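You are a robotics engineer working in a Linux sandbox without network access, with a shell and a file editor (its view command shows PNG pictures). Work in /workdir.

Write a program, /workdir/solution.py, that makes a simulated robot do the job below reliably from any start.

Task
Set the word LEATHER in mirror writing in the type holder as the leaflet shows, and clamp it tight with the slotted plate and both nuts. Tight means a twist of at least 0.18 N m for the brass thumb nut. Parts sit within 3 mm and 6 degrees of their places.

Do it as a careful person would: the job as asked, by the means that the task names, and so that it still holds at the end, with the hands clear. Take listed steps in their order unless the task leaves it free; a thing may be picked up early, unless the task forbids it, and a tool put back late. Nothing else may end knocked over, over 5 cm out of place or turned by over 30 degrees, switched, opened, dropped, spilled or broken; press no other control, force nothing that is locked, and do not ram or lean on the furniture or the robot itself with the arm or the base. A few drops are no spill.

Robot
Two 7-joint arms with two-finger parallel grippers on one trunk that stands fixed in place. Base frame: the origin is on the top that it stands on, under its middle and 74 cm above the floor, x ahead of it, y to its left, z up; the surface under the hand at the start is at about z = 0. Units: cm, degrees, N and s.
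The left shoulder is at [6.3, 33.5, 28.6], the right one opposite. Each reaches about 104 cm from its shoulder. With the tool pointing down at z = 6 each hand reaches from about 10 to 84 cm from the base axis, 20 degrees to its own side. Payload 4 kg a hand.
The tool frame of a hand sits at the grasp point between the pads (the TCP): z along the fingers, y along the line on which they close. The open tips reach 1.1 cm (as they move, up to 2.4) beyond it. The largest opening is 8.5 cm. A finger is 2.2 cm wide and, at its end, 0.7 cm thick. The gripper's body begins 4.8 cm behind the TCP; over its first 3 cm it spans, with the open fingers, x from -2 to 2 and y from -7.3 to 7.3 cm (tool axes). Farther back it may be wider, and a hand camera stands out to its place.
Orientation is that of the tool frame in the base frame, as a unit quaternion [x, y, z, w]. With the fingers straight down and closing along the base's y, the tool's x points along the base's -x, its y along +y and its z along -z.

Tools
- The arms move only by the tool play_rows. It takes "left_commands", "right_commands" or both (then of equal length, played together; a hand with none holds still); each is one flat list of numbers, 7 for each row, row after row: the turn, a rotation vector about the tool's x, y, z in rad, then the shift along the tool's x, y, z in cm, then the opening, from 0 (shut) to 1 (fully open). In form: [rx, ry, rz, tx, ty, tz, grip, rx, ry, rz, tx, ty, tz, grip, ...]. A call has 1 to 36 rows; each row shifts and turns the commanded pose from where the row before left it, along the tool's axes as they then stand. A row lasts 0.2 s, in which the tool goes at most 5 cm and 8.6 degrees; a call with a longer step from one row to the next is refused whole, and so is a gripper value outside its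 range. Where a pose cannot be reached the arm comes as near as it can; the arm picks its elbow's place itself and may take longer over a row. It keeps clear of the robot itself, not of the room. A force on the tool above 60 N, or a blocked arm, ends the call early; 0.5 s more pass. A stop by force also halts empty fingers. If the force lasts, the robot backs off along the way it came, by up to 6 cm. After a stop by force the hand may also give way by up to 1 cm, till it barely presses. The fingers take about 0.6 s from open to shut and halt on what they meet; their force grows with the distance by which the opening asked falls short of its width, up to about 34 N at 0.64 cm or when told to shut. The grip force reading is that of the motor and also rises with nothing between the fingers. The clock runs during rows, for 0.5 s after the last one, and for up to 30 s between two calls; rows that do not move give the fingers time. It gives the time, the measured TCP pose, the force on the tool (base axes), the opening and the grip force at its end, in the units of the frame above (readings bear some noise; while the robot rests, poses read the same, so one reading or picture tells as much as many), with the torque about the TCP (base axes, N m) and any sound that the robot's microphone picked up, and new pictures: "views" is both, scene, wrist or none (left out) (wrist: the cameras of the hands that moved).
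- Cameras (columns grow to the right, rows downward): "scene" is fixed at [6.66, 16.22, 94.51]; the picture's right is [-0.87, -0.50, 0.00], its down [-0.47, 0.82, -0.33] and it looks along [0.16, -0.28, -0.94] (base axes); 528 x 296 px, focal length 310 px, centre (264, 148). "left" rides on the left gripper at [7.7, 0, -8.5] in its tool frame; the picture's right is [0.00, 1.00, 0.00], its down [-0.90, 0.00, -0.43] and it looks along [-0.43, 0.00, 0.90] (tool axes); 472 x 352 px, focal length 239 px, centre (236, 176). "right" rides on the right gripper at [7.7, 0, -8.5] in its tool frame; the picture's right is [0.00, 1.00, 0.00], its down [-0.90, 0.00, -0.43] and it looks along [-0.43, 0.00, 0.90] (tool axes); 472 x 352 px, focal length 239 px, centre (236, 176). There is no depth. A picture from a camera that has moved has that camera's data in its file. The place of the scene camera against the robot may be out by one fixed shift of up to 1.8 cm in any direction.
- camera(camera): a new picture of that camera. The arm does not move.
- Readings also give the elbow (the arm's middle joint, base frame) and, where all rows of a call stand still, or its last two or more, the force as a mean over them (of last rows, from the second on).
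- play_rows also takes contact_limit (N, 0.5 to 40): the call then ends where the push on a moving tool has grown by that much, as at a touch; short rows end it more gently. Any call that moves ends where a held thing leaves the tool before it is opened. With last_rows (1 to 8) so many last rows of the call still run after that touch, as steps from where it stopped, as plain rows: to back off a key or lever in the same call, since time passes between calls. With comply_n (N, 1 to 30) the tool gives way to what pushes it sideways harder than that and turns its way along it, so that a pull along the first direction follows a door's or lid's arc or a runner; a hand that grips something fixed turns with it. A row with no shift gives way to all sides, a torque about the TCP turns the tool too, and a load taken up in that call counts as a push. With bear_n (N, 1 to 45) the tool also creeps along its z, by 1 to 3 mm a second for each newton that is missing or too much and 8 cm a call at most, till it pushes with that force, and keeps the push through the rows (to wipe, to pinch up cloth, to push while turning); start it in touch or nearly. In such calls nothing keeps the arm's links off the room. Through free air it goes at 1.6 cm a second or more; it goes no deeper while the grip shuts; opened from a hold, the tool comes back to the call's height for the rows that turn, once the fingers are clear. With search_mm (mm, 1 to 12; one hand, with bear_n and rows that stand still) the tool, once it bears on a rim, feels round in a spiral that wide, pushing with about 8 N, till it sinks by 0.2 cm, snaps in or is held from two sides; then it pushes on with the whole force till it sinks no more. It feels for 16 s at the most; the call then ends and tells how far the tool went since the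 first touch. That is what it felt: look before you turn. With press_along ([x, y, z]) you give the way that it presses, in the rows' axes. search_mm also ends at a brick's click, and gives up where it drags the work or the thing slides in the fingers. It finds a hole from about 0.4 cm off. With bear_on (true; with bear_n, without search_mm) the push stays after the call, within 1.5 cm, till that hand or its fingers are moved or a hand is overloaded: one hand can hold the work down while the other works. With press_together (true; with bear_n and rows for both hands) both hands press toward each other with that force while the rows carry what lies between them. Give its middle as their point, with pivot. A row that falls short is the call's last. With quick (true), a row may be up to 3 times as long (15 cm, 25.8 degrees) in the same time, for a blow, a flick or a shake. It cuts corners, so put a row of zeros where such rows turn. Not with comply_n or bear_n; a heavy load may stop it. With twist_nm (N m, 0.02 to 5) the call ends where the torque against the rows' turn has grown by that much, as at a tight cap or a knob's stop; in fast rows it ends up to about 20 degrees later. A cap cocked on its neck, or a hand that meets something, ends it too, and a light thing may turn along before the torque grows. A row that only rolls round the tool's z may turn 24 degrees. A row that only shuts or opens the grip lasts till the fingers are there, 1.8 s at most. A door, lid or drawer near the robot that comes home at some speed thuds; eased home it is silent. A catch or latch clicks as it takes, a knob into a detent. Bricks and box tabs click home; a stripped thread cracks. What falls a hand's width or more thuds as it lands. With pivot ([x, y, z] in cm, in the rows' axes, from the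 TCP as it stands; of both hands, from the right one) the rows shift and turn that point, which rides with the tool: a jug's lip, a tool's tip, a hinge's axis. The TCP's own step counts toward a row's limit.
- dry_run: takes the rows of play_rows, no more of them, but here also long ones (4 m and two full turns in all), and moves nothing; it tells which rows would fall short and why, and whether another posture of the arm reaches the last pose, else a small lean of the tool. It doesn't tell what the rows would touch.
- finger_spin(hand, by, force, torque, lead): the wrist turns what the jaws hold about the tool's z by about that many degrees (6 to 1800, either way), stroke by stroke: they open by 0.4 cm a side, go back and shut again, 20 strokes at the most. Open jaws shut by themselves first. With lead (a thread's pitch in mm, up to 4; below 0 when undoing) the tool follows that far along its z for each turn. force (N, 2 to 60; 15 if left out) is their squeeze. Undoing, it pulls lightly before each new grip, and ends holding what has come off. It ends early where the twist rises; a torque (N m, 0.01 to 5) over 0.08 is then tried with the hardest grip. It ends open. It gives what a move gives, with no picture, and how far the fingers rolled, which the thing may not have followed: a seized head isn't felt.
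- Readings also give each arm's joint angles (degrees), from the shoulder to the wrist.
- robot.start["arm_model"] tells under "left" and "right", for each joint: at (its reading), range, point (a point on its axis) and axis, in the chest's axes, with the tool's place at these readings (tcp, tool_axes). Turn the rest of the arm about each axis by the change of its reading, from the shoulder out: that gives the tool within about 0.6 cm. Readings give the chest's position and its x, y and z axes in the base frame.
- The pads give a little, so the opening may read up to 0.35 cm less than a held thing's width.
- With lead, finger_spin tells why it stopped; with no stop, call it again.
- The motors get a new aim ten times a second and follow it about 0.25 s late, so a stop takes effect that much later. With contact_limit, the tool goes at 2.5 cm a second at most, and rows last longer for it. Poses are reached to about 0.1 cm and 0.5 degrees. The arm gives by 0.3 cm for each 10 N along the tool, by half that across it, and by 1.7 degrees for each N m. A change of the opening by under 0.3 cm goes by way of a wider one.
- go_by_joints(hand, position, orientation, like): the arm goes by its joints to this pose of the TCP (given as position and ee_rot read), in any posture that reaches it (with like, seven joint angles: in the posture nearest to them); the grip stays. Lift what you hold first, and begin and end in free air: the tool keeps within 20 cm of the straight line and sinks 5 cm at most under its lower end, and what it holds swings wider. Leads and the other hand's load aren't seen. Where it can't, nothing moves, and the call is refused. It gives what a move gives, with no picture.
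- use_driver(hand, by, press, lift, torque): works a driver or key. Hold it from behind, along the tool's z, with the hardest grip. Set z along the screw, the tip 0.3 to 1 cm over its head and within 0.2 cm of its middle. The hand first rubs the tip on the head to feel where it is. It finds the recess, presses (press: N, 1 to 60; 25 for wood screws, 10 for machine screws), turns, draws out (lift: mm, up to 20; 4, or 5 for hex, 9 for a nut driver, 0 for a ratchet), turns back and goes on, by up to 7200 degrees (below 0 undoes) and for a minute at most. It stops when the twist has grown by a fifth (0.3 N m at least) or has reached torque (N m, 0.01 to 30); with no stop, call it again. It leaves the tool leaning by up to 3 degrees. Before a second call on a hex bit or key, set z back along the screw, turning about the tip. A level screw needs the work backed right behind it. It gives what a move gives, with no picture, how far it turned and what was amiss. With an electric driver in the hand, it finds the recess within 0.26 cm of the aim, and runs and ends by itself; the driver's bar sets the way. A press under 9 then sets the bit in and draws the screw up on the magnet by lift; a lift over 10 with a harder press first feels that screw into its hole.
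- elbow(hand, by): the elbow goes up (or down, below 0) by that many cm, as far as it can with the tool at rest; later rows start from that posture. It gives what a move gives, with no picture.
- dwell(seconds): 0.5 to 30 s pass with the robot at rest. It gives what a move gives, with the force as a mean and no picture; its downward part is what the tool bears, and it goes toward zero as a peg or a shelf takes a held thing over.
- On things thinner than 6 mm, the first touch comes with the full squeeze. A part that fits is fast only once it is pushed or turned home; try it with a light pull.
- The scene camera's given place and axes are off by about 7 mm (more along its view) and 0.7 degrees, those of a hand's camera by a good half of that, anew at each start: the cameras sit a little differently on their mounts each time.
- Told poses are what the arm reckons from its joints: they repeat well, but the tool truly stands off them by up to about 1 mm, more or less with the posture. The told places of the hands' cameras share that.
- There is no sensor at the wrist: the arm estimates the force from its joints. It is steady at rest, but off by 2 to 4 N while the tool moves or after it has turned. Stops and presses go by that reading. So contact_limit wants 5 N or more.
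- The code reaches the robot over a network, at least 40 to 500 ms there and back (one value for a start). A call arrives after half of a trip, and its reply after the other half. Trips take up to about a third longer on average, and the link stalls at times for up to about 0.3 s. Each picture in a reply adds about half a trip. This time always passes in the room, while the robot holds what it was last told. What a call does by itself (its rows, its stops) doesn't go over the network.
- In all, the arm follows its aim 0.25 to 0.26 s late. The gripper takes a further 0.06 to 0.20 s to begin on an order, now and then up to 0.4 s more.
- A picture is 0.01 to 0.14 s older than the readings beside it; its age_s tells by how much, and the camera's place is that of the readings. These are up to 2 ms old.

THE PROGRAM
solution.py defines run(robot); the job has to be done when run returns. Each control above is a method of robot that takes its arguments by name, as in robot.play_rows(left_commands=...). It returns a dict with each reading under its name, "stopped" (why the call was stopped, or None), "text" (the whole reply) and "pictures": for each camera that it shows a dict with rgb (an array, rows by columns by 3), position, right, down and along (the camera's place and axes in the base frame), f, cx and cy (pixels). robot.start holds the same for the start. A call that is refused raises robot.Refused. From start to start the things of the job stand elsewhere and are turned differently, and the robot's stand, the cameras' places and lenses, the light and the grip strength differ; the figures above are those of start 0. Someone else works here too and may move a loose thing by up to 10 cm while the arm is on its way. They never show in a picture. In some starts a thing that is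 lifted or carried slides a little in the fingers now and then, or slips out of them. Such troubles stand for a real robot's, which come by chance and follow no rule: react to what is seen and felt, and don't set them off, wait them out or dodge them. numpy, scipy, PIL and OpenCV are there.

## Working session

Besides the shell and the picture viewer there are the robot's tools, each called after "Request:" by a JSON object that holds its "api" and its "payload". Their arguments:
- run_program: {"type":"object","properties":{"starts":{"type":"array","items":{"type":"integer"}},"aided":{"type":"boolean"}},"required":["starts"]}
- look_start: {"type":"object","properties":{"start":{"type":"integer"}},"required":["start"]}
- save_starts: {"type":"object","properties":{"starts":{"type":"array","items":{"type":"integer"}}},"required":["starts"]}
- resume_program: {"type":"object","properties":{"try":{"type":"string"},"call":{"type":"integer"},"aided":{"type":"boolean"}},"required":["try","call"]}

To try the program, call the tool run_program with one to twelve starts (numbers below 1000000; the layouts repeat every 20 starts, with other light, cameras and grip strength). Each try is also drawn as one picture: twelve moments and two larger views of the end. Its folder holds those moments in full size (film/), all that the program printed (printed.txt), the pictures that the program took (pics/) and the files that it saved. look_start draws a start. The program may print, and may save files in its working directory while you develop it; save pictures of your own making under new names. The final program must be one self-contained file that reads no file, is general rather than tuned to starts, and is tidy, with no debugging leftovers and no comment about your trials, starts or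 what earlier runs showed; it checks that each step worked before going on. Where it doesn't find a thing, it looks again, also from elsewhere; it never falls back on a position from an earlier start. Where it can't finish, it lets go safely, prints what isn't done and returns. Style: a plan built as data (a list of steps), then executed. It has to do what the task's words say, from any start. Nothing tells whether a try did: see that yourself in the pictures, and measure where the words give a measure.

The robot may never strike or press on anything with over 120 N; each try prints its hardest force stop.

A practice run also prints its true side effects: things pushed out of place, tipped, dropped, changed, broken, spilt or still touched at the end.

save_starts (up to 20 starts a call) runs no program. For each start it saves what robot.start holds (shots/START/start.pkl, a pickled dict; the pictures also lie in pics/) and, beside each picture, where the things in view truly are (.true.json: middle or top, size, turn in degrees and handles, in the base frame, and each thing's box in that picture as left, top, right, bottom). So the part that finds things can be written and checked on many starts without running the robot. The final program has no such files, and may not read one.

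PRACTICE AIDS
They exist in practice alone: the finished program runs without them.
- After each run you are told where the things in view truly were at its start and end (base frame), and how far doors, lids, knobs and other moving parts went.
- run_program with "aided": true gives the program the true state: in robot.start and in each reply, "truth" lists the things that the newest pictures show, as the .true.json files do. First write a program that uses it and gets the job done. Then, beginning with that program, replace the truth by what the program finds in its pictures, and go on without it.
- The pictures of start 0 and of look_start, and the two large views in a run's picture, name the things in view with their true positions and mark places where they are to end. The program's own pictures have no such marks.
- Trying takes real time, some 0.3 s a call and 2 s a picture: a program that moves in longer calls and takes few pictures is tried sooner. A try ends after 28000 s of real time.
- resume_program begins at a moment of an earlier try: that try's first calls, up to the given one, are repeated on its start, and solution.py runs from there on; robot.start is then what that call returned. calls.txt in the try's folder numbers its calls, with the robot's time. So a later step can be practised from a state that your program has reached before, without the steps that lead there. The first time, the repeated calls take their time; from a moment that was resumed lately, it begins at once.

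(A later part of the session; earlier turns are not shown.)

```bash
cd /workdir; ls; wc -l src/*; cat src/a_geometry.py src/b_shapes.py
```

```text
dev
pics
runs
shots
solution.py
src
start0
  151 src/a_geometry.py
  137 src/b_shapes.py
  431 src/c_vision.py
  169 src/d_arm.py
  398 src/e_bench.py
  191 src/f_grasp.py
  276 src/g_job.py
   82 src/z_log.py
 1835 total
"""Set LEATHER in mirror writing in the type holder; clamp it with the plate and both nuts.

Units are cm and degrees. A pose is a 4 x 4 matrix. The holder's frame has X along the word
toward its first letter, Y away from the red bar and Z up; a type that is set has the same axes.
"""
from collections import Counter
from contextlib import suppress
from copy import copy
from dataclasses import dataclass
from functools import cached_property, lru_cache
from itertools import combinations, product
from operator import itemgetter

import cv2
import numpy as np
from numpy.linalg import inv, norm
from scipy.sparse.csgraph import dijkstra
from scipy.spatial.transform import Rotation


# ------------------------------------------------------------------------------- geometry

def turn(x=0, y=0, z=0):
    """The pose that is turned by this rotation vector."""
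    pose = np.eye(4)
    pose[:3, :3] = cv2.Rodrigues(np.radians([x, y, z]))[0]
    return pose


def shift(x=0, y=0, z=0):
    pose = np.eye(4)
    pose[:3, 3] = x, y, z
    return pose


def nudge(six):
    return shift(*six[:3]) @ turn(*six[3:6])


def flat(x, y, z=0, yaw=0):
    return shift(x, y, z) @ turn(z=yaw)


def angles(pose):
    return Rotation.from_matrix(pose[:3, :3]).as_rotvec(degrees=True)


def wrap(angle, period=360):
    return (angle + period / 2) % period - period / 2


def heading(pose):
    return np.degrees(np.arctan2(pose[1, 0], pose[0, 0]))


def lean(pose):
    return np.degrees(np.arccos(np.clip(pose[2, 2], -1, 1)))


def put(pose, points):
    """Points given in the pose's frame, in the frame that the pose is given in."""
    return np.asarray(points, float) @ pose[:3, :3].T + pose[:3, 3]


def apart(a, b):
    """The level distance between two points."""
    return norm(np.asarray(a)[:2] - np.asarray(b)[:2])


SIGNS = np.array(list(product((-1, 1), repeat=3)), float)


@dataclass
class Box:
    pose: np.ndarray
    half: np.ndarray

    def at(self, pose):
        return Box(pose @ self.pose, self.half)

    def corners(self, margin=0.0):
        return put(self.pose, SIGNS * (self.half + margin))

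    def distance(self, points):
        """Signed distance from the surface."""
        out = abs((points - self.pose[:3, 3]) @ self.pose[:3, :3]) - self.half
        return norm(np.maximum(out, 0), axis=-1) + np.minimum(out.max(-1), 0)

    def entry(self, eye, points, margin=0.0):
        """Where the rays from the eye enter the box: 1 at the points, inf where they miss."""
        back = inv(self.pose)
        start = put(back, eye)
        rays = put(back, points) - start + 1e-9
        a, b = (-self.half - margin - start) / rays, (self.half + margin - start) / rays
        near, far = np.minimum(a, b).max(-1), np.maximum(a, b).min(-1)
        return np.where((near < far) & (far > 0), near, np.inf)


def box(x, y, z):
    """A box from its span along each axis; a single number spans both sides of zero."""
    spans = np.array([s if np.ndim(s) else (-s, s) for s in (x, y, z)], float)
    return Box(shift(*spans.mean(1)), abs(spans[:, 1] - spans[:, 0]) / 2)


def drum(radius, height):
    """An upright twelve-sided prism, as boxes."""
    return [box(radius, 0.27 * radius, (0, height)).at(turn(z=a)) for a in range(0, 180, 30)]


def surface(boxes, spacing):
    """Points all over the boxes."""
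    points = []
    for one in boxes:
        counts = np.ceil(2 * one.half / spacing).astype(int) + 1
        lattice = np.array(list(product(*[np.linspace(-1, 1, n) for n in counts])))
        points.append(put(one.pose, lattice[abs(lattice).max(1) == 1] * one.half))
    return np.vstack(points)


def clearance(points, boxes):
    return min((one.distance(points).min() for one in boxes), default=np.inf)


def line(a, b, spacing=0.3):
    """Points along a straight edge, each followed by the edge's direction."""
    a, b = np.array(a, float), np.array(b, float)
    length = norm(b - a)
    count = int(np.clip(length / spacing, 2, 30))
    share = (np.arange(count) + 1) / (count + 1)
    return np.c_[a + share[:, None] * (b - a), np.tile((b - a) / length, (count, 1))]


def circle(centre, radius, count):
    a = np.arange(count) * 2 * np.pi / count
    return np.c_[centre + radius * np.c_[np.cos(a), np.sin(a), 0 * a], -np.sin(a), np.cos(a), 0 * a]


def silhouette(boxes, eye, spacing=0.3):
    """Edge points on the outline that the boxes together show to the eye."""
    edges = []
    for one in boxes:
        local, corners = put(inv(one.pose), eye), one.corners()
        for i, j in combinations(range(8), 2):
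            shared = SIGNS[i] == SIGNS[j]
            if shared.sum() == 2 and (local * SIGNS[i] > one.half)[shared].sum() == 1:
                edge = line(corners[i], corners[j], spacing)
                for other in boxes:
                    if other is not one:
                        edge = edge[np.isinf(other.entry(eye, edge[:, :3], 0.03))]
                edges.append(edge)
    return np.vstack(edges)


# --------------------------------------------------------------------------------- shapes

WORD = "LEATHER"
NUT, PLATE = "nut", "plate"
SPOT, STRANGER = "brass not yet read", "brass that cannot be read"

# For each letter: the width of its type, and its mirrored strokes on a square from -1 to 1.
FONT = {
    "L": (1.2, [[(1, 1), (1, -1), (-1, -1)]]),
    "E": (1.3, [[(-1, 1), (1, 1), (1, -1), (-1, -1)], [(1, 0), (-0.6, 0)]]),
    "A": (1.7, [[(-1, -1), (0, 1), (1, -1)], [(-0.6, -0.4), (0.6, -0.4)]]),
    "T": (1.4, [[(-1, 1), (1, 1)], [(0, 1), (0, -1)]]),
    "H": (1.6, [[(-1, -1), (-1, 1)], [(1, -1), (1, 1)], [(-1, 0), (1, 0)]]),
    "R": (1.5, [[(1, -1), (1, 1), (-0.5, 1), (-1, 0.7), (-1, 0.35), (-0.5, 0.04), (1, 0.04)],
                [(0.1, 0.04), (-1, -1)]]),
    "M": (2.0, [[(-1, -1), (-1, 1), (0, -0.4), (1, 1), (1, -1)]]),
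    "V": (1.8, [[(-1, 1), (0, -1), (1, 1)]]),
}
PERIOD = {**dict.fromkeys(FONT, 360), "H": 180, PLATE: 180, NUT: 15}
TYPE_HEIGHT, RELIEF = 2.8, 0.15
NUT_RADIUS, NUT_HEIGHT, NUT_BORE = 1.245, 1.1, 0.315
PLATE_HEIGHT, PLATE_BORE, SLOT = 0.5, 0.37, (5.2, 0.99)

HOLDER_HEIGHT, POCKET_FLOOR, POCKET_END = 2.23, 1.6, 5.14
STUD_X, STUD_HEIGHT = 8.6, 3.8
HOLDER = [box(10.5, 2.4, (0, HOLDER_HEIGHT)), box(12.7, 1.2, (0, 0.4))]
RED_BAR = box(5, (-3.6, -2.4), (0, 1.5))
STUDS = [box(0.3, 0.3, (0, STUD_HEIGHT)).at(shift(x)) for x in (STUD_X, -STUD_X)]
BOARD = box(11.2, 5, (0, 1))
PLATE_REST = [box(7.5, 2.6, (0, 0.5))] + [box((5.5 * s, 7.5 * s), 2.7, (0, 1.8)) for s in (-1, 1)]
MAST = drum(4.8, 8) + [box((-12, 7), 2.7, (9.5, 13)), box(1.8, 1.8, (0, 100))]

WIDE_OPEN = 8.5
DOWN = turn(y=180)
CAMERA = shift(7.69, 0, -8.48) @ turn(z=90) @ turn(x=-25.5)


@lru_cache(None)
def solids(kind):
    """A part as boxes in its own frame, which lies in the middle of its underside."""
    if kind == PLATE:
        return [box(10, 2, (0, PLATE_HEIGHT))]
    if kind == NUT:
        return drum(NUT_RADIUS, NUT_HEIGHT)
    if kind in (SPOT, STRANGER):
        return [box(1.4, 1.4, (0, TYPE_HEIGHT))]
    half = FONT[kind][0] / 2
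    return [box(half, 0.9, (0.6, 2.7)), box(half, 1.2, (0, 0.6))]


@dataclass(eq=False)
class Part:
    """A loose thing. A rough one is known by its outline alone, so its letter is a guess."""
    kind: str
    pose: np.ndarray
    seen_from: float = np.inf
    rough: bool = False

    @property
    def middle(self):
        return put(self.pose, solids(self.kind)[0].pose[:3, 3])

    @property
    def fallen(self):
        return self.kind != PLATE and lean(self.pose) > 12

    def boxes(self):
        return [one.at(self.pose) for one in solids(self.kind)]

    def corners(self):
        return np.vstack([one.corners() for one in self.boxes()])


def tips(opening):
    """How far the finger tips reach beyond the TCP."""
    return np.sqrt(5.68 ** 2 - (opening / 2 - 0.544) ** 2) - 3.2


def finger_boxes(opening):
    tip, inner = tips(opening), opening / 2
    layers = [(1.1, 0.75, 0, 3.8), (0.8, 1.35, 0.3, 3.8), (1.9, 1.45, 3.5, 7), (1.4, 3.3, 4.0, 7)]
    return [box(half, (side * inner, side * (inner + thick)), (tip - high, tip - low))
            for half, thick, low, high in layers for side in (-1, 1)]


@lru_cache(None)
def hand_points(opening):
    """Points all over the fingers, the knuckles, the camera and the wrist."""
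    fingers = finger_boxes(opening)
    body = [box(2, 6.4 + opening / 9, (-9, -4.5)), box((3, 9.5), 2.2, (-12, -8))]
    wrist = [circle((0, 0, -z), 3.6 + z / 30, 12)[:, :3] for z in np.arange(7.5, 32, 2.5)]
    return np.vstack([surface(fingers[:4], 0.6), surface(fingers[4:], 1.5), surface(body, 2.5), *wrist])


def holder_outline(eye):
    body, bar = silhouette(HOLDER, eye), silhouette([RED_BAR], eye)
    return np.vstack([body[RED_BAR.entry(eye, body[:, :3], 0.1) > 1],
                      bar[HOLDER[0].entry(eye, bar[:, :3], -0.02) > 1]])


def plate_outline(eye):
    (x, y), z = SLOT, PLATE_HEIGHT
    edges = [silhouette(solids(PLATE), eye)]
    for s in (-1, 1):
        edges += [line((-x, s * y, z), (x, s * y, z)), line((s * x, -y, z), (s * x, y, z), 0.15),
                  circle((s * STUD_X, 0, z), PLATE_BORE, 16)]
    return np.vstack(edges)


def nut_outline(eye):
    low = circle((0, 0, 0), NUT_RADIUS, 36)
    facing = low[:, :2] @ eye[:2] > 1.5 * NUT_RADIUS ** 2
    low[~facing, 2] = NUT_HEIGHT
    return np.vstack([low, circle((0, 0, NUT_HEIGHT), NUT_BORE, 20)])


def grid(half_x, half_y, step):
    nx, ny = int(half_x / step), int(half_y / step)
    x, y = np.meshgrid(np.arange(-nx, nx + 1) * step, np.arange(-ny, ny + 1) * step)
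    return np.dstack([x, y, 0 * x])


def ink(kind, points, blur):
    """From 0 to 1: how bright the top of a type or nut is at these points."""
    if kind == NUT:
        return 0.5 + 0.5 * np.tanh((norm(points, axis=-1) - NUT_BORE) / blur)
    width, strokes = FONT[kind]
    inside = []
    for stroke in strokes:
        knots = np.array(stroke) * (width / 2 - 0.243, 0.624)
        for a, b in zip(knots, knots[1:]):
            way, off = (b - a) / norm(b - a), points[..., :2] - (a + b) / 2
            inside.append(np.minimum(norm(b - a) / 2 + 0.125 - abs(off @ way),
                                     0.133 - abs(off @ (way[1], -way[0]))))
    return 0.5 + 0.5 * np.tanh(np.max(inside, axis=0) / blur)
```

```bash
cd /workdir; cat src/c_vision.py
```

```text
# --------------------------------------------------------------------------------- vision

class Camera:
    """What is learnt about a hand camera: how it sits on its mount, and the table's hue in it."""

    def __init__(self, picture, tool):
        self.seat = CAMERA @ shift(z=put(inv(tool @ CAMERA), picture["position"])[2])
        self.mount = np.eye(4)
        self.table_hue = None


def sample(image, pixels):
    shape = pixels.shape[:-1]
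    table = pixels.reshape(shape[0], -1, 2).astype(np.float32)
    return cv2.remap(image, table, None, cv2.INTER_LINEAR).reshape(shape + image.shape[2:])


def fill(image, pixels, value):
    hull = cv2.convexHull(np.round(np.clip(pixels, -20000, 20000) * 16).astype(np.int32))
    cv2.fillConvexPoly(image, hull, value, shift=4)


class View:
    """A hand camera's picture. Hue is the pair log(R/G), log(G/B), which shade does not alter."""

    def __init__(self, picture, camera, opening):
        axes = np.c_[picture["right"], picture["down"], picture["along"]]
        self.told = shift(*picture["position"]) @ turn(*angles(axes))
        self.tool = self.told @ inv(camera.seat)
        self.camera, self.focal = camera, picture["f"]
        self.centre = np.array([picture["cx"], picture["cy"]]) - 0.5
        self.rgb = picture["rgb"].astype(np.float32)
        self.light = self.rgb[..., :2].mean(2)
        self.clear = np.pad(np.ones_like(self.light[3:-3, 3:-3]), 3)
        self.blank(self.clear, [one.at(self.tool) for one in finger_boxes(opening)], 0.12)
        logs = np.log(cv2.GaussianBlur(self.rgb, (0, 0), 0.7) + 8)
        self.hue = logs[..., :2] - logs[..., 1:]
        self.usual_hue = np.median(self.hue[self.light > np.median(self.light)], axis=0)

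    @property
    def pose(self):
        return self.told @ self.camera.mount

    @property
    def eye(self):
        return self.pose[:3, 3]

    def tint(self):
        """The hue against the table's."""
        table = self.usual_hue if self.camera.table_hue is None else self.camera.table_hue
        return (self.hue - table) * self.clear[..., None]

    @cached_property
    def brass(self):
        """From 0 to 1: brass is yellower than wood and stronger in colour than the table."""
        red, yellow = np.moveaxis(self.tint(), 2, 0)
        sure = np.minimum((yellow - 1.4 * red - 0.02) / 0.1, (yellow - 0.08) / 0.2)
        return np.clip(np.minimum(sure, (self.light - 12) / 10), 0, 1)

    @cached_property
    def bare_table(self):
        tint = cv2.blur(self.tint(), (3, 3))
        return (abs(tint).max(2) < 0.05) * self.clear

    def pixels(self, local):
        return local[..., :2] / np.maximum(local[..., 2:], 0.1) * self.focal + self.centre

    def project(self, points):
        return self.pixels(put(inv(self.pose), points))

    def rays(self, pixels):
        rays = np.c_[(pixels - self.centre) / self.focal, np.ones(len(pixels))] @ self.pose[:3, :3].T
        return rays / norm(rays, axis=1, keepdims=True)

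    def at(self, image, points):
        return sample(image, self.project(points))

    def blank(self, image, boxes, margin):
        """Wipe the boxes out of one of this view's images."""
        for one in boxes:
            local = put(inv(self.pose), surface([Box(one.pose, one.half + margin)], 5))
            if (local[:, 2] > 1).any():
                fill(image, self.pixels(local[local[:, 2] > 1]), 0)

    def without(self, boxes):
        """This view with nothing to be looked for where the boxes show."""
        view = copy(self)
        view.clear = self.clear.copy()
        view.blank(view.clear, boxes, 0.15)
        return view

    def shows(self, point, size=1.0):
        return self.at(self.clear, point + SIGNS * size).min() > 0.99


def hunt(view, image, patterns, step, centre, radius, yaws):
    """Correlate level patterns with the picture round a point.

    Gives (score, pose, name) for each pattern at each yaw, the best first.
    """
    margin = max(max(pattern.shape) for pattern in patterns.values()) * step / 2
    points = grid(radius + margin, radius + margin, step)
    size, poses = len(points), [flat(*centre, yaw) for yaw in yaws]
    stack = np.vstack([sample(image, view.pixels(put(inv(view.pose) @ p, points))) for p in poses])
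    stack += np.random.default_rng(0).normal(0, 0.05 * stack.std() + 1e-3, stack.shape)
    found = []
    for name, pattern in patterns.items():
        scores = cv2.matchTemplate(stack, pattern.astype(np.float32), cv2.TM_CCOEFF_NORMED)
        y, x = ((np.arange(size - n + 1) + (n - size) / 2) * step for n in pattern.shape[:2])
        for index, pose in enumerate(poses):
            score = np.where(np.hypot(x, y[:, None]) > radius, -1, scores[index * size:][:len(y)])
            row, column = np.unravel_index(score.argmax(), score.shape)
            found.append((score[row, column], pose @ shift(x[column], y[row]), name))
    return sorted(found, key=itemgetter(0), reverse=True)


def find_edges(image, pixels, normals, reach, least):
    """How far along each normal the nearest clear edge lies, and whether there is one."""
    steps = np.arange(-reach - 1, reach + 1.01, 0.25)
    along = np.array([[-1], [0], [1]]) * (normals[:, ::-1] * (1, -1))[:, None, None]
    profile = sample(image, pixels[:, None, None] + along
                     + steps[:, None, None] * normals[:, None, None]).mean(2)
    slope, steps = norm(profile[:, 4:] - profile[:, :-4], axis=2), steps[2:-2]
    peaks = np.pad(slope[:, 1:-1] >= np.maximum(slope[:, 2:], slope[:, :-2]), ((0, 0), (1, 1)))
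    worth = np.minimum(slope, 4 * least + 0.2 * slope) * np.exp(-0.5 * (steps / reach) ** 2)
    best = (worth * peaks).argmax(1)
    top = slope[np.arange(len(best)), best]
    weight = np.maximum(slope - 0.4 * top[:, None], 0) * (abs(steps - steps[best, None]) < 1.01)
    return weight @ steps / (weight.sum(1) + 1e-9), (best > 0) & (top > least)


def fit_outline(views, outline, pose, doubt, reaches=(6, 4, 3, 2, 1.5), mount_doubt=1e-6):
    """Pull an outline on to the pictures' edges: by hue from afar, by brightness at the last.

    Gives the pose and the share of the outline that lies on edges. With a mount_doubt, the
    camera's place on its mount is corrected along with the pose.
    """
    doubt, state = np.r_[doubt, [mount_doubt] * 6], np.zeros(12)

    def seen(view, state):
        return inv(view.pose @ nudge(state[6:])) @ pose @ nudge(state)

    for reach in reaches:
        slopes, misses, total = [], [], 0
        for view in views:
            now = seen(view, state)
            edges = outline(inv(now)[:3, 3])
            edges = edges[sample(view.clear, view.pixels(put(now, edges[:, :3]))) > 0.99]
            if not len(edges):
                continue
            points = edges[:, :3]
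            pixels = view.pixels(put(now, points))
            along = view.pixels(put(now, points + 0.01 * edges[:, 3:])) - pixels + 1e-9
            normals = along[:, ::-1] * (-1, 1) / norm(along, axis=1, keepdims=True)
            image, least = (view.hue, 0.025) if reach > 2.5 else (view.rgb, 8)
            miss, good = find_edges(image, pixels, normals, reach, least)
            moved = [view.pixels(put(seen(view, state + step), points)) for step in np.eye(12) / 1e3]
            slopes += list(1e3 * ((moved - pixels) * normals).sum(2).T[good])
            misses += list(miss[good])
            total += len(edges)
        if len(misses) < 20:
            return pose, 0.0
        slopes, misses, change = np.array(slopes), np.array(misses), np.zeros(12)
        for scale in (1, 0.7, 0.5, 0.35, 0.25, 0.25):
            weighted = slopes.T / (1 + ((slopes @ change - misses) / (scale * reach)) ** 2) ** 2
            change = np.linalg.solve(weighted @ slopes + np.diag(doubt ** -2.0),
                                     weighted @ misses - state / doubt ** 2)
        state += change
    views[0].camera.mount = views[0].camera.mount @ nudge(state[6:])
    return pose @ nudge(state), (abs(slopes @ change - misses) < 0.8).sum() / total


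def glyph_misfit(view, letter, top):
    """A function of the face's pose: what its glyph, unevenly lit, leaves unexplained there."""
    half, eye = np.array([FONT[letter][0] / 2, 0.9, 1]), put(inv(top), view.eye)
    slant, blur = -RELIEF * eye * (1, 1, 0) / max(eye[2], 1), 0.8 * norm(eye) / view.focal
    points = grid(*half[:2] + 0.1, 0.06).reshape(-1, 3)
    points = points[(abs(points + slant) < half - 0.04).all(1) | (ink(letter, points, 0.1) > 0.8)]
    bright = ink(letter, points, blur)
    bright = (bright + np.maximum(bright, ink(letter, points + 0.75 * slant, blur))) / 2
    basis = np.c_[np.ones(len(points)), bright, bright[:, None] * points[:, :2]]
    solver = np.linalg.solve(basis.T @ basis + np.diag([0, 0, 0.02, 0.02]) * len(points), basis.T)

    def misfit(pose):
        light = np.sqrt(view.at(view.light, put(pose, points)))
        light = (light - light.mean()) / (norm(light - light.mean()) + 1e-6)
        gains = solver @ light
        return light - basis @ gains if gains[1] > 0.01 else np.ones(len(light)) / np.sqrt(len(light))

    return misfit


def fit_glyph(views, letter, pose, doubt):
    """Lay a type's glyph on to the pictures. Gives the pose and the poorest correlation."""
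    top, doubt, state = pose @ shift(z=TYPE_HEIGHT), np.array(doubt, float), np.zeros(6)
    misfits = [glyph_misfit(view, letter, top) for view in views]

    def misses(state):
        return 40 * np.hstack([misfit(top @ nudge(state)) for misfit in misfits])

    for _ in range(10):
        slopes = np.array([(misses(state + step) - misses(state - step)) / (2 * step.max())
                           for step in np.diag([0.02, 0.02, 0.02, 1.5, 1.5, 1.5])])
        state -= np.linalg.solve(slopes @ slopes.T + np.diag(doubt ** -2),
                                 slopes @ misses(state) + state / doubt ** 2)
    top = top @ nudge(state)
    worst = max(norm(misfit(top)) for misfit in misfits)
    return top @ shift(z=-TYPE_HEIGHT), np.sqrt(max(1 - worst ** 2, 0))


def hunt_tops(view, kinds, top, radius, yaws):
    halves = {kind: (0.85, 0.85) if kind == NUT else (FONT[kind][0] / 2 - 0.03, 0.85) for kind in kinds}
    patterns = {kind: ink(kind, grid(*half, 0.1), 0.1) for kind, half in halves.items()}
    return hunt(view, np.sqrt(view.light), patterns, 0.1, top, radius, yaws)


def brass_match(view, centre):
    """A function of a part: the share of the brass round this point that its shape explains."""
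    reach = int(3.2 * view.focal / put(inv(view.pose), centre)[2])
    middle = view.project(centre)
    patch = middle + grid(reach, reach, 0.5)[..., :2]
    clear = sample(view.clear, patch)
    brass = sample(view.brass, patch) * clear
    total = (brass ** 2).sum() + 0.05 * brass.size

    def match(part):
        shape = np.zeros_like(brass)
        corners = [2 * (view.project(one.corners()) - middle + reach) for one in part.boxes()]
        for pixels in corners:
            fill(shape, pixels, 1)
        if part.kind in FONT and (view.eye - part.pose[:3, 3]) @ part.pose[:3, 2] > TYPE_HEIGHT:
            fill(shape, corners[0][1::2], 0.3)
        return 1 - cv2.norm(brass, shape * clear) ** 2 / total

    return match


def read_type(view, top, radius):
    """The standing type whose glyph lies near this point, or None if no reading stands out."""
    def differ(a, b):
        return a.kind != b.kind or abs(wrap(heading(a.pose) - heading(b.pose), PERIOD[a.kind])) > 35

    tried, readings, outline = [], [], brass_match(view, top)
    for score, pose, letter in hunt_tops(view, FONT, top, radius, range(0, 360, 10)):
        guess = Part(letter, pose @ shift(z=-TYPE_HEIGHT))
        if score > 0.55 and len(tried) < 8 and all(differ(guess, other) for other in tried):
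            tried.append(guess)
            pose, match = fit_glyph([view], letter, guess.pose, (0.3, 0.3, 0.1, 0.01, 0.01, 10))
            part = Part(letter, pose, norm(view.eye - top))
            readings.append((match + 0.5 * outline(part), match, part))
    if not readings:
        return None
    worth, match, part = max(readings, key=itemgetter(0))
    rival = max((reading[0] for reading in readings if differ(reading[2], part)), default=0)
    return part if match > 0.9 and worth > rival + 0.04 else None


def read_nut(view, top, radius):
    """The flat nut whose bore lies near this point, or None."""
    score, pose, _ = hunt_tops(view, [NUT], top, radius, [0])[0]
    if score < 0.75:
        return None
    pose, share = fit_outline([view], nut_outline, pose @ shift(z=-NUT_HEIGHT),
                              (0.3, 0.3, 0.2, 0.01, 0.01, 0.01), (2.5, 2, 1.5))
    return Part(NUT, pose, norm(view.eye - top)) if share > 0.5 else None


def refit(views, part, doubt, tries, lenience=0.0):
    """The part's pose as the pictures show it, starting from each of some shifts, or None."""
    fits = []
    for offset in tries:
        pose = shift(*offset) @ part.pose
        if part.kind == PLATE:
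            fits.append(fit_outline(views, plate_outline, pose, doubt, (2.5, 2.5, 2, 1.5)))
        elif part.kind == NUT:
            fits.append(fit_outline(views, nut_outline, pose, (*doubt[:5], 0.01), (4, 2.5, 2, 1.5)))
        else:
            fits.append(fit_glyph(views, part.kind, pose, doubt))
    least, pull = {PLATE: (0.55, 0.15), NUT: (0.45, 0.1)}.get(part.kind, (0.82, 0.02))
    pose, match = max(fits, key=lambda fit: fit[1] - pull * norm((fit[0] - part.pose)[:3, 3]))
    return pose if match > least - lenience else None


def brass_spots(view, known=(), height=1.2):
    """Where the picture shows brass besides the known boxes: points at about a part's height."""
    brass = (view.brass > 0.5).astype(np.uint8)
    joined = cv2.morphologyEx(brass, cv2.MORPH_CLOSE, np.ones((5, 5)))
    view.blank(joined, known, 0.35)
    _, _, stats, middles = cv2.connectedComponentsWithStats(joined)
    spots = []
    for area, ray in zip(stats[1:, cv2.CC_STAT_AREA], view.rays(middles[1:])):
        if ray[2] < -0.55:
            distance = (height - view.eye[2]) / ray[2]
            if area * (distance * (ray @ view.pose[:3, 2]) / view.focal) ** 2 > 0.8:
                spots.append(view.eye + distance * ray)
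    return spots


def climb(worth, part, sizes):
    """Shift and turn a part about its middle, in steps of these sizes, while its worth grows."""
    best = worth(part)
    for size in sizes:
        for step in np.vstack([np.eye(6), -np.eye(6)]) * size * (1, 1, 1, 30, 30, 30):
            moved = Part(part.kind, shift(*part.middle) @ nudge(step) @ shift(*-part.middle) @ part.pose)
            value = worth(moved)
            if value > best:
                best, part = value, moved
    return best, part


def fit_fallen(views, centre, kinds):
    """The type or nut, in any attitude, that explains the brass round this point, or None."""
    matches = [brass_match(view, centre) for view in views]

    def worth(part):
        return np.mean([match(part) for match in matches])

    def centred(kind, pose, point):
        return Part(kind, shift(*point - Part(kind, pose).middle) @ pose)

    letters = sorted(set(kinds) & set(FONT))
    attitudes = [("T", pose) for pose in (turn(), turn(y=90), turn(x=98), turn(y=180)) if letters]
    attitudes += [(NUT, turn()), (NUT, turn(y=90))]
    fits = []
    for kind, attitude in attitudes:
        guesses = [centred(kind, turn(z=yaw) @ attitude, centre) for yaw in range(0, 360, 15)]
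        fits += [climb(worth, max(guesses[at:at + 12], key=worth), (0.3, 0.2, 0.1)) for at in (0, 12)]
    fits = [climb(worth, centred(kind, part.pose, part.middle), (0.1, 0.1, 0.05, 0.05))
            for _, part in sorted(fits, key=itemgetter(0))[-2:]
            for kind in ([NUT] if part.kind == NUT else letters)]
    value, part = max(fits, key=itemgetter(0))
    return Part(part.kind, part.pose, 0.0, True) if value > 0.6 else None


def paint(points, *layers):
    """A picture of boxes from above: each layer is a box and its tint."""
    image = np.zeros(points.shape[:2] + (2,))
    for one, tint in layers:
        image[one.distance(points + (0, 0, one.pose[2, 3])) < 0] = tint
    return cv2.GaussianBlur(image, (0, 0), 0.7)


STEEL_TINT, RED_TINT, WOOD_TINT = (-0.08, -0.2), (0.3, -0.1), (0.3, 0.3)


def hunt_shape(view, layers, height, yaws, centre=None, radius=45, hide=()):
    """Where a large flat shape best fits the picture's tints: (score, pose of its top)."""
    tint = np.clip(cv2.GaussianBlur(view.tint(), (0, 0), 1), -0.3, 0.3)
    view.blank(tint, hide, 0)
    centre = view.tool[:2, 3] if centre is None else centre[:2]
    pattern = paint(grid(*np.max([one.half[:2] for one, _ in layers], axis=0) + 2, 0.4), *layers)
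    return hunt(view, tint, {None: pattern}, 0.4, (*centre, height), radius, yaws)[0][:2]


def find_holder(view):
    layers = [(one, STEEL_TINT) for one in HOLDER] + [(RED_BAR, RED_TINT)]
    score, pose = hunt_shape(view, layers, 1.5, range(0, 360, 6))
    pose, share = fit_outline([view], holder_outline, pose @ shift(z=-1.5), (1, 1, 0.5, 0.3, 0.3, 4))
    return flat(*pose[:2, 3], 0, heading(pose)) if score > 0.6 and share > 0.6 else None


def find_board(view, centre):
    score, pose = hunt_shape(view, [(BOARD, WOOD_TINT)], 1, range(0, 180, 4), centre, 25)
    pose, share = fit_outline([view], lambda eye: silhouette([BOARD], eye), pose @ shift(z=-1),
                              (1, 1, 0.05, 0.1, 0.1, 4))
    return BOARD.at(pose) if score > 0.6 and share > 0.6 else None


def find_plate(view, hide, centre=None, radius=45):
    layers = [(solids(PLATE)[0], STEEL_TINT), (box(*SLOT, 1), (0.1, 0.1))]
    hide = list(hide)
    for _ in range(2):
        score, pose = hunt_shape(view, layers, 1.5, range(0, 180, 4), centre, radius, hide)
        if score < 0.4:
            break
        fitted, share = fit_outline([view], plate_outline, pose @ shift(z=-PLATE_HEIGHT),
                                    (1, 1, 0.7, 0.5, 0.5, 4), (10, 6, 4, 3, 2, 1.5))
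        if share > 0.7 and -0.7 < fitted[2, 3] < 4:
            return Part(PLATE, fitted, norm(view.eye - fitted[:3, 3]))
        hide.append(solids(PLATE)[0].at(pose))
    return None


def meeting(eyes, rays):
    """The point nearest to all rays, and its largest distance from one."""
    across = np.array([np.eye(3) - np.outer(ray, ray) for ray in rays])
    point = np.linalg.lstsq(across.sum(0), np.einsum("nij,nj->i", across, eyes), rcond=None)[0]
    return point, max(norm(a @ (point - eye)) for a, eye in zip(across, eyes))


def find_leaflet(views):
    """The leaning leaflet as a box, from the print that shows in several pictures, or None."""
    sift, marks, points = cv2.SIFT_create(contrastThreshold=0.02), [], []
    for view in views:
        keys, looks = sift.detectAndCompute(view.light.astype(np.uint8), view.clear.astype(np.uint8))
        if len(keys) > 1:
            marks.append((view.eye, view.rays(np.array([key.pt for key in keys])), looks))
    for (eye_a, rays_a, looks_a), (eye_b, rays_b, looks_b) in combinations(marks, 2):
        for best, second in cv2.BFMatcher().knnMatch(looks_a, looks_b, k=2):
            a, b = rays_a[best.queryIdx], rays_b[best.trainIdx]
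            if best.distance < 0.8 * second.distance and a @ b < 0.99:
                point, miss = meeting([eye_a, eye_b], [a, b])
                if miss < 0.15 and 3.5 < point[2] < 30:
                    points.append(point)
    if len(points) < 20:
        return None
    points, chance, on_sheet = np.array(points), np.random.default_rng(0), []
    for _ in range(500):
        a, b, c = chance.choice(points, 3, replace=False)
        normal = np.cross(b - a, c - a)
        near = points[abs((points - a) @ normal) < 0.3 * norm(normal)]
        if abs(normal[2]) < 0.8 * norm(normal) and len(near) > len(on_sheet):
            on_sheet = near
    if len(on_sheet) < 20:
        return None
    middle = on_sheet.mean(0)
    normal = np.linalg.svd(on_sheet - middle, full_matrices=False)[2][2]
    normal *= np.sign(normal @ (views[0].eye - middle))
    level = np.cross((0, 0, 1), normal) / norm(normal[:2])
    up = np.cross(normal, level)
    pose = shift(*middle - up * middle[2] / up[2])
    pose[:3, :3] = np.c_[level, up, normal]
    ends, tables = [], [view.bare_table for view in views]
    for way, start in zip((-1, 1), np.percentile((on_sheet - middle) @ level, (5, 95))):
        x = start + way * np.arange(0, 40, 0.5)
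        probes = put(pose, [[(a, height, 0) for height in (1, 2, 3, 4)] for a in x])
        beyond = np.any([view.at(t, probes).min(1) > 0.9 for view, t in zip(views, tables)], axis=0)
        ends.append(x[beyond.argmax() if beyond.any() else -1])
    return box(ends, (0, 31), (-3, 0.3)).at(pose)
```

```bash
cd /workdir; cat src/d_arm.py
```

```text
# ----------------------------------------------------------------------------------- arms

class Trouble(Exception):
    """A step went wrong in a way that another attempt may put right."""


class Slip(Trouble):
    """A held part moved in the fingers or fell out of them."""


class Arm:
    """One arm: its kinematics, its moves, its camera and what it holds."""

    def __init__(self, robot, hand):
        model, chest = robot.start["arm_model"][hand], np.array(robot.start["chest position"])
        self.robot, self.hand, self.reply = robot, hand, robot.start
        self.points, self.axes = model["point"] + chest, np.array(model["axis"])
        self.rest, self.limits = np.array(model["at"]), np.array(model["range"])
        self.tool = nudge(np.r_[model["tcp"] + chest, angles(np.transpose(model["tool_axes"]))])
        self.foot, self.side = self.points[0], np.sign(self.points[0][1])
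        self.park = flat(52, 30 * self.side, 60, 180 - 4 * self.side) @ turn(y=45) @ DOWN
        self.parked = next(self.postures(self.park))
        self.parked_links = self.links(self.parked)
        self.aim, self.opening, self.load = self.measured(), WIDE_OPEN, None
        self.camera, self.holder = Camera(robot.start["pictures"][hand], self.aim), None
        self.lost_at = None

    def reading(self, name):
        return np.array(self.reply[f"{self.hand}_{name}"], float)

    def measured(self):
        rotation = Rotation.from_quat(self.reading("ee_rot")).as_rotvec(degrees=True)
        return nudge(np.r_[self.reading("position"), rotation])

    @property
    def joints(self):
        return self.reading("joint angles")

    @property
    def width(self):
        return round(float(self.reading("grip_width")), 1)

    def bulk(self):
        """Points all over the hand and what it holds, in the tool's frame."""
        held = [surface(self.load.boxes(), 1.5)] if self.load else []
        return np.vstack([hand_points(self.width)] + held)

    def chain(self, joints):
        """The tool's pose, and a point and the axis of each joint."""
        pose, points, axes = np.eye(4), [], []
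        for point, axis, angle in zip(self.points, self.axes, joints - self.rest):
            points.append(put(pose, point))
            axes.append(pose[:3, :3] @ axis)
            hinge = turn(*axis * angle)
            hinge[:3, 3] = point - hinge[:3, :3] @ point
            pose = pose @ hinge
        return pose @ self.tool, np.array(points), np.array(axes)

    def links(self, joints):
        """Points along the middle of the arm, from the shoulder to the fingers."""
        tool, points, _ = self.chain(joints)
        ends = [points[1], points[3], points[5], tool[:3, 3]]
        return np.vstack([np.linspace(a, b, 10) for a, b in zip(ends, ends[1:])])

    def solve(self, pose, joints):
        """Joint angles for the pose, found from these with the third one kept, or None."""
        joints, free = np.array(joints, float), [0, 1, 3, 4, 5, 6]
        for _ in range(25):
            tool, points, axes = self.chain(joints)
            miss = np.r_[pose[:3, 3] - tool[:3, 3], angles(pose @ inv(tool)) / 2]
            if norm(miss) < 0.05:
                return wrap(joints)
            slopes = np.c_[np.radians(np.cross(axes, tool[:3, 3] - points)), axes / 2][free]
            step = np.linalg.solve(slopes @ slopes.T + np.eye(6) / 1e4, slopes @ miss)
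            joints[free] += step * min(1, 30 / abs(step).max())
        return None

    def postures(self, pose):
        """Joint angles that reach the pose with ease: elbow up, then swung away from the mast."""
        x, y, _ = put(pose, (0, 0, -31)) - self.foot
        bearing, sense = np.degrees(np.arctan2(y, x)), self.axes[0][2]
        joints = np.array([sense * bearing, 20, 0, 100, 0, 60, sense * wrap(heading(pose) - bearing)])
        for swing in (0, -25, -50):
            joints = self.solve(pose, np.r_[joints[:2], swing, joints[3:]])
            if joints is None:
                return
            spare = np.minimum(joints - self.limits[:, 0], self.limits[:, 1] - joints)
            if spare.min() > 9 and joints[3] > 25 and abs(joints[5]) > 10:
                yield joints

    def call(self, name, **arguments):
        """Work a control. Gives why it stopped, if it did."""
        before = self.reading("position")
        self.reply = getattr(self.robot, name)(**arguments)
        stopped = self.reply["stopped"] or ""
        if stopped or name != "play_rows" or "bear_n" in arguments:
            self.aim = self.measured()
        if self.load and ("left the tool" in stopped or self.width < 0.6):
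            kind, self.load = self.load.kind, None
            self.lost_at = (before + self.reading("position")) * (0.5, 0.5, 0)
            raise Slip(f"the {kind} slipped out of the fingers")
        return stopped

    def play(self, poses, **options):
        for first in range(0, len(poses), 36):
            rows = []
            for pose in poses[first:first + 36]:
                step, self.aim = inv(self.aim) @ pose, pose
                rows += np.r_[np.radians(angles(step)), step[:3, 3], self.opening / WIDE_OPEN].tolist()
            stopped = self.call("play_rows", **{f"{self.hand}_commands": rows}, **options)
            if stopped:
                return stopped
        return ""

    def glide(self, goal, pace=1.5, **options):
        """Go straight to a pose that is turned little. A short last row lands it closely."""
        way = inv(self.aim) @ goal
        way = np.r_[way[:3, 3], angles(way)]
        length = max(norm(way[:3]), norm(way[3:]) / 5, 0.01)
        shares = np.linspace(0, 1, int(length / pace) + 2)[1:]
        if min(length, pace) > 0.6:
            shares = np.r_[shares * (1 - 0.3 / length), 1]
        return self.play([self.aim @ nudge(way * share) for share in shares], **options)

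    def feel(self, goal, pace=0.3, force=8):
        """Go slowly toward the pose. Gives whether a touch ended the move."""
        return bool(self.glide(goal, pace, contact_limit=force))

    def move(self, goal):
        self.arrive(goal, self.glide(goal))

    def rise(self, by):
        self.move(shift(z=by) @ self.aim)

    def swing(self, goal, joints):
        stopped = self.call("go_by_joints", hand=self.hand, position=goal[:3, 3].tolist(),
                            orientation=Rotation.from_matrix(goal[:3, :3]).as_quat().tolist(),
                            like=joints.tolist())
        self.arrive(goal, stopped)

    def arrive(self, goal, stopped):
        self.aim = self.measured()
        if stopped or norm(self.aim[:3, 3] - goal[:3, 3]) > 0.8:
            raise Trouble(f"the {self.hand} arm did not get where it was sent: {stopped or 'fell short'}")
        self.aim = goal

    def grip(self, opening):
        if opening > 0:
            self.load = None
        if opening != self.opening:
            self.opening = opening
            self.play([self.aim])

    def spin(self, by, torque):
        """Screw a nut down. Gives whether it took the torque with hardly any turning."""
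        self.load = None
        stopped = self.call("finger_spin", hand=self.hand, by=by, force=15, torque=torque, lead=1)
        self.opening, rolled = self.width, abs(self.reply.get("fingers rolled", by))
        self.grip(max(self.width, 3.6))
        return "rose to the torque" in stopped and rolled < 25

    def look(self):
        self.play([self.aim], views="wrist")
        pictures = self.reply["pictures"] or self.robot.camera(camera=self.hand)["pictures"]
        view = View(pictures[self.hand], self.camera, self.width)
        self.aim = view.tool
        return view
```

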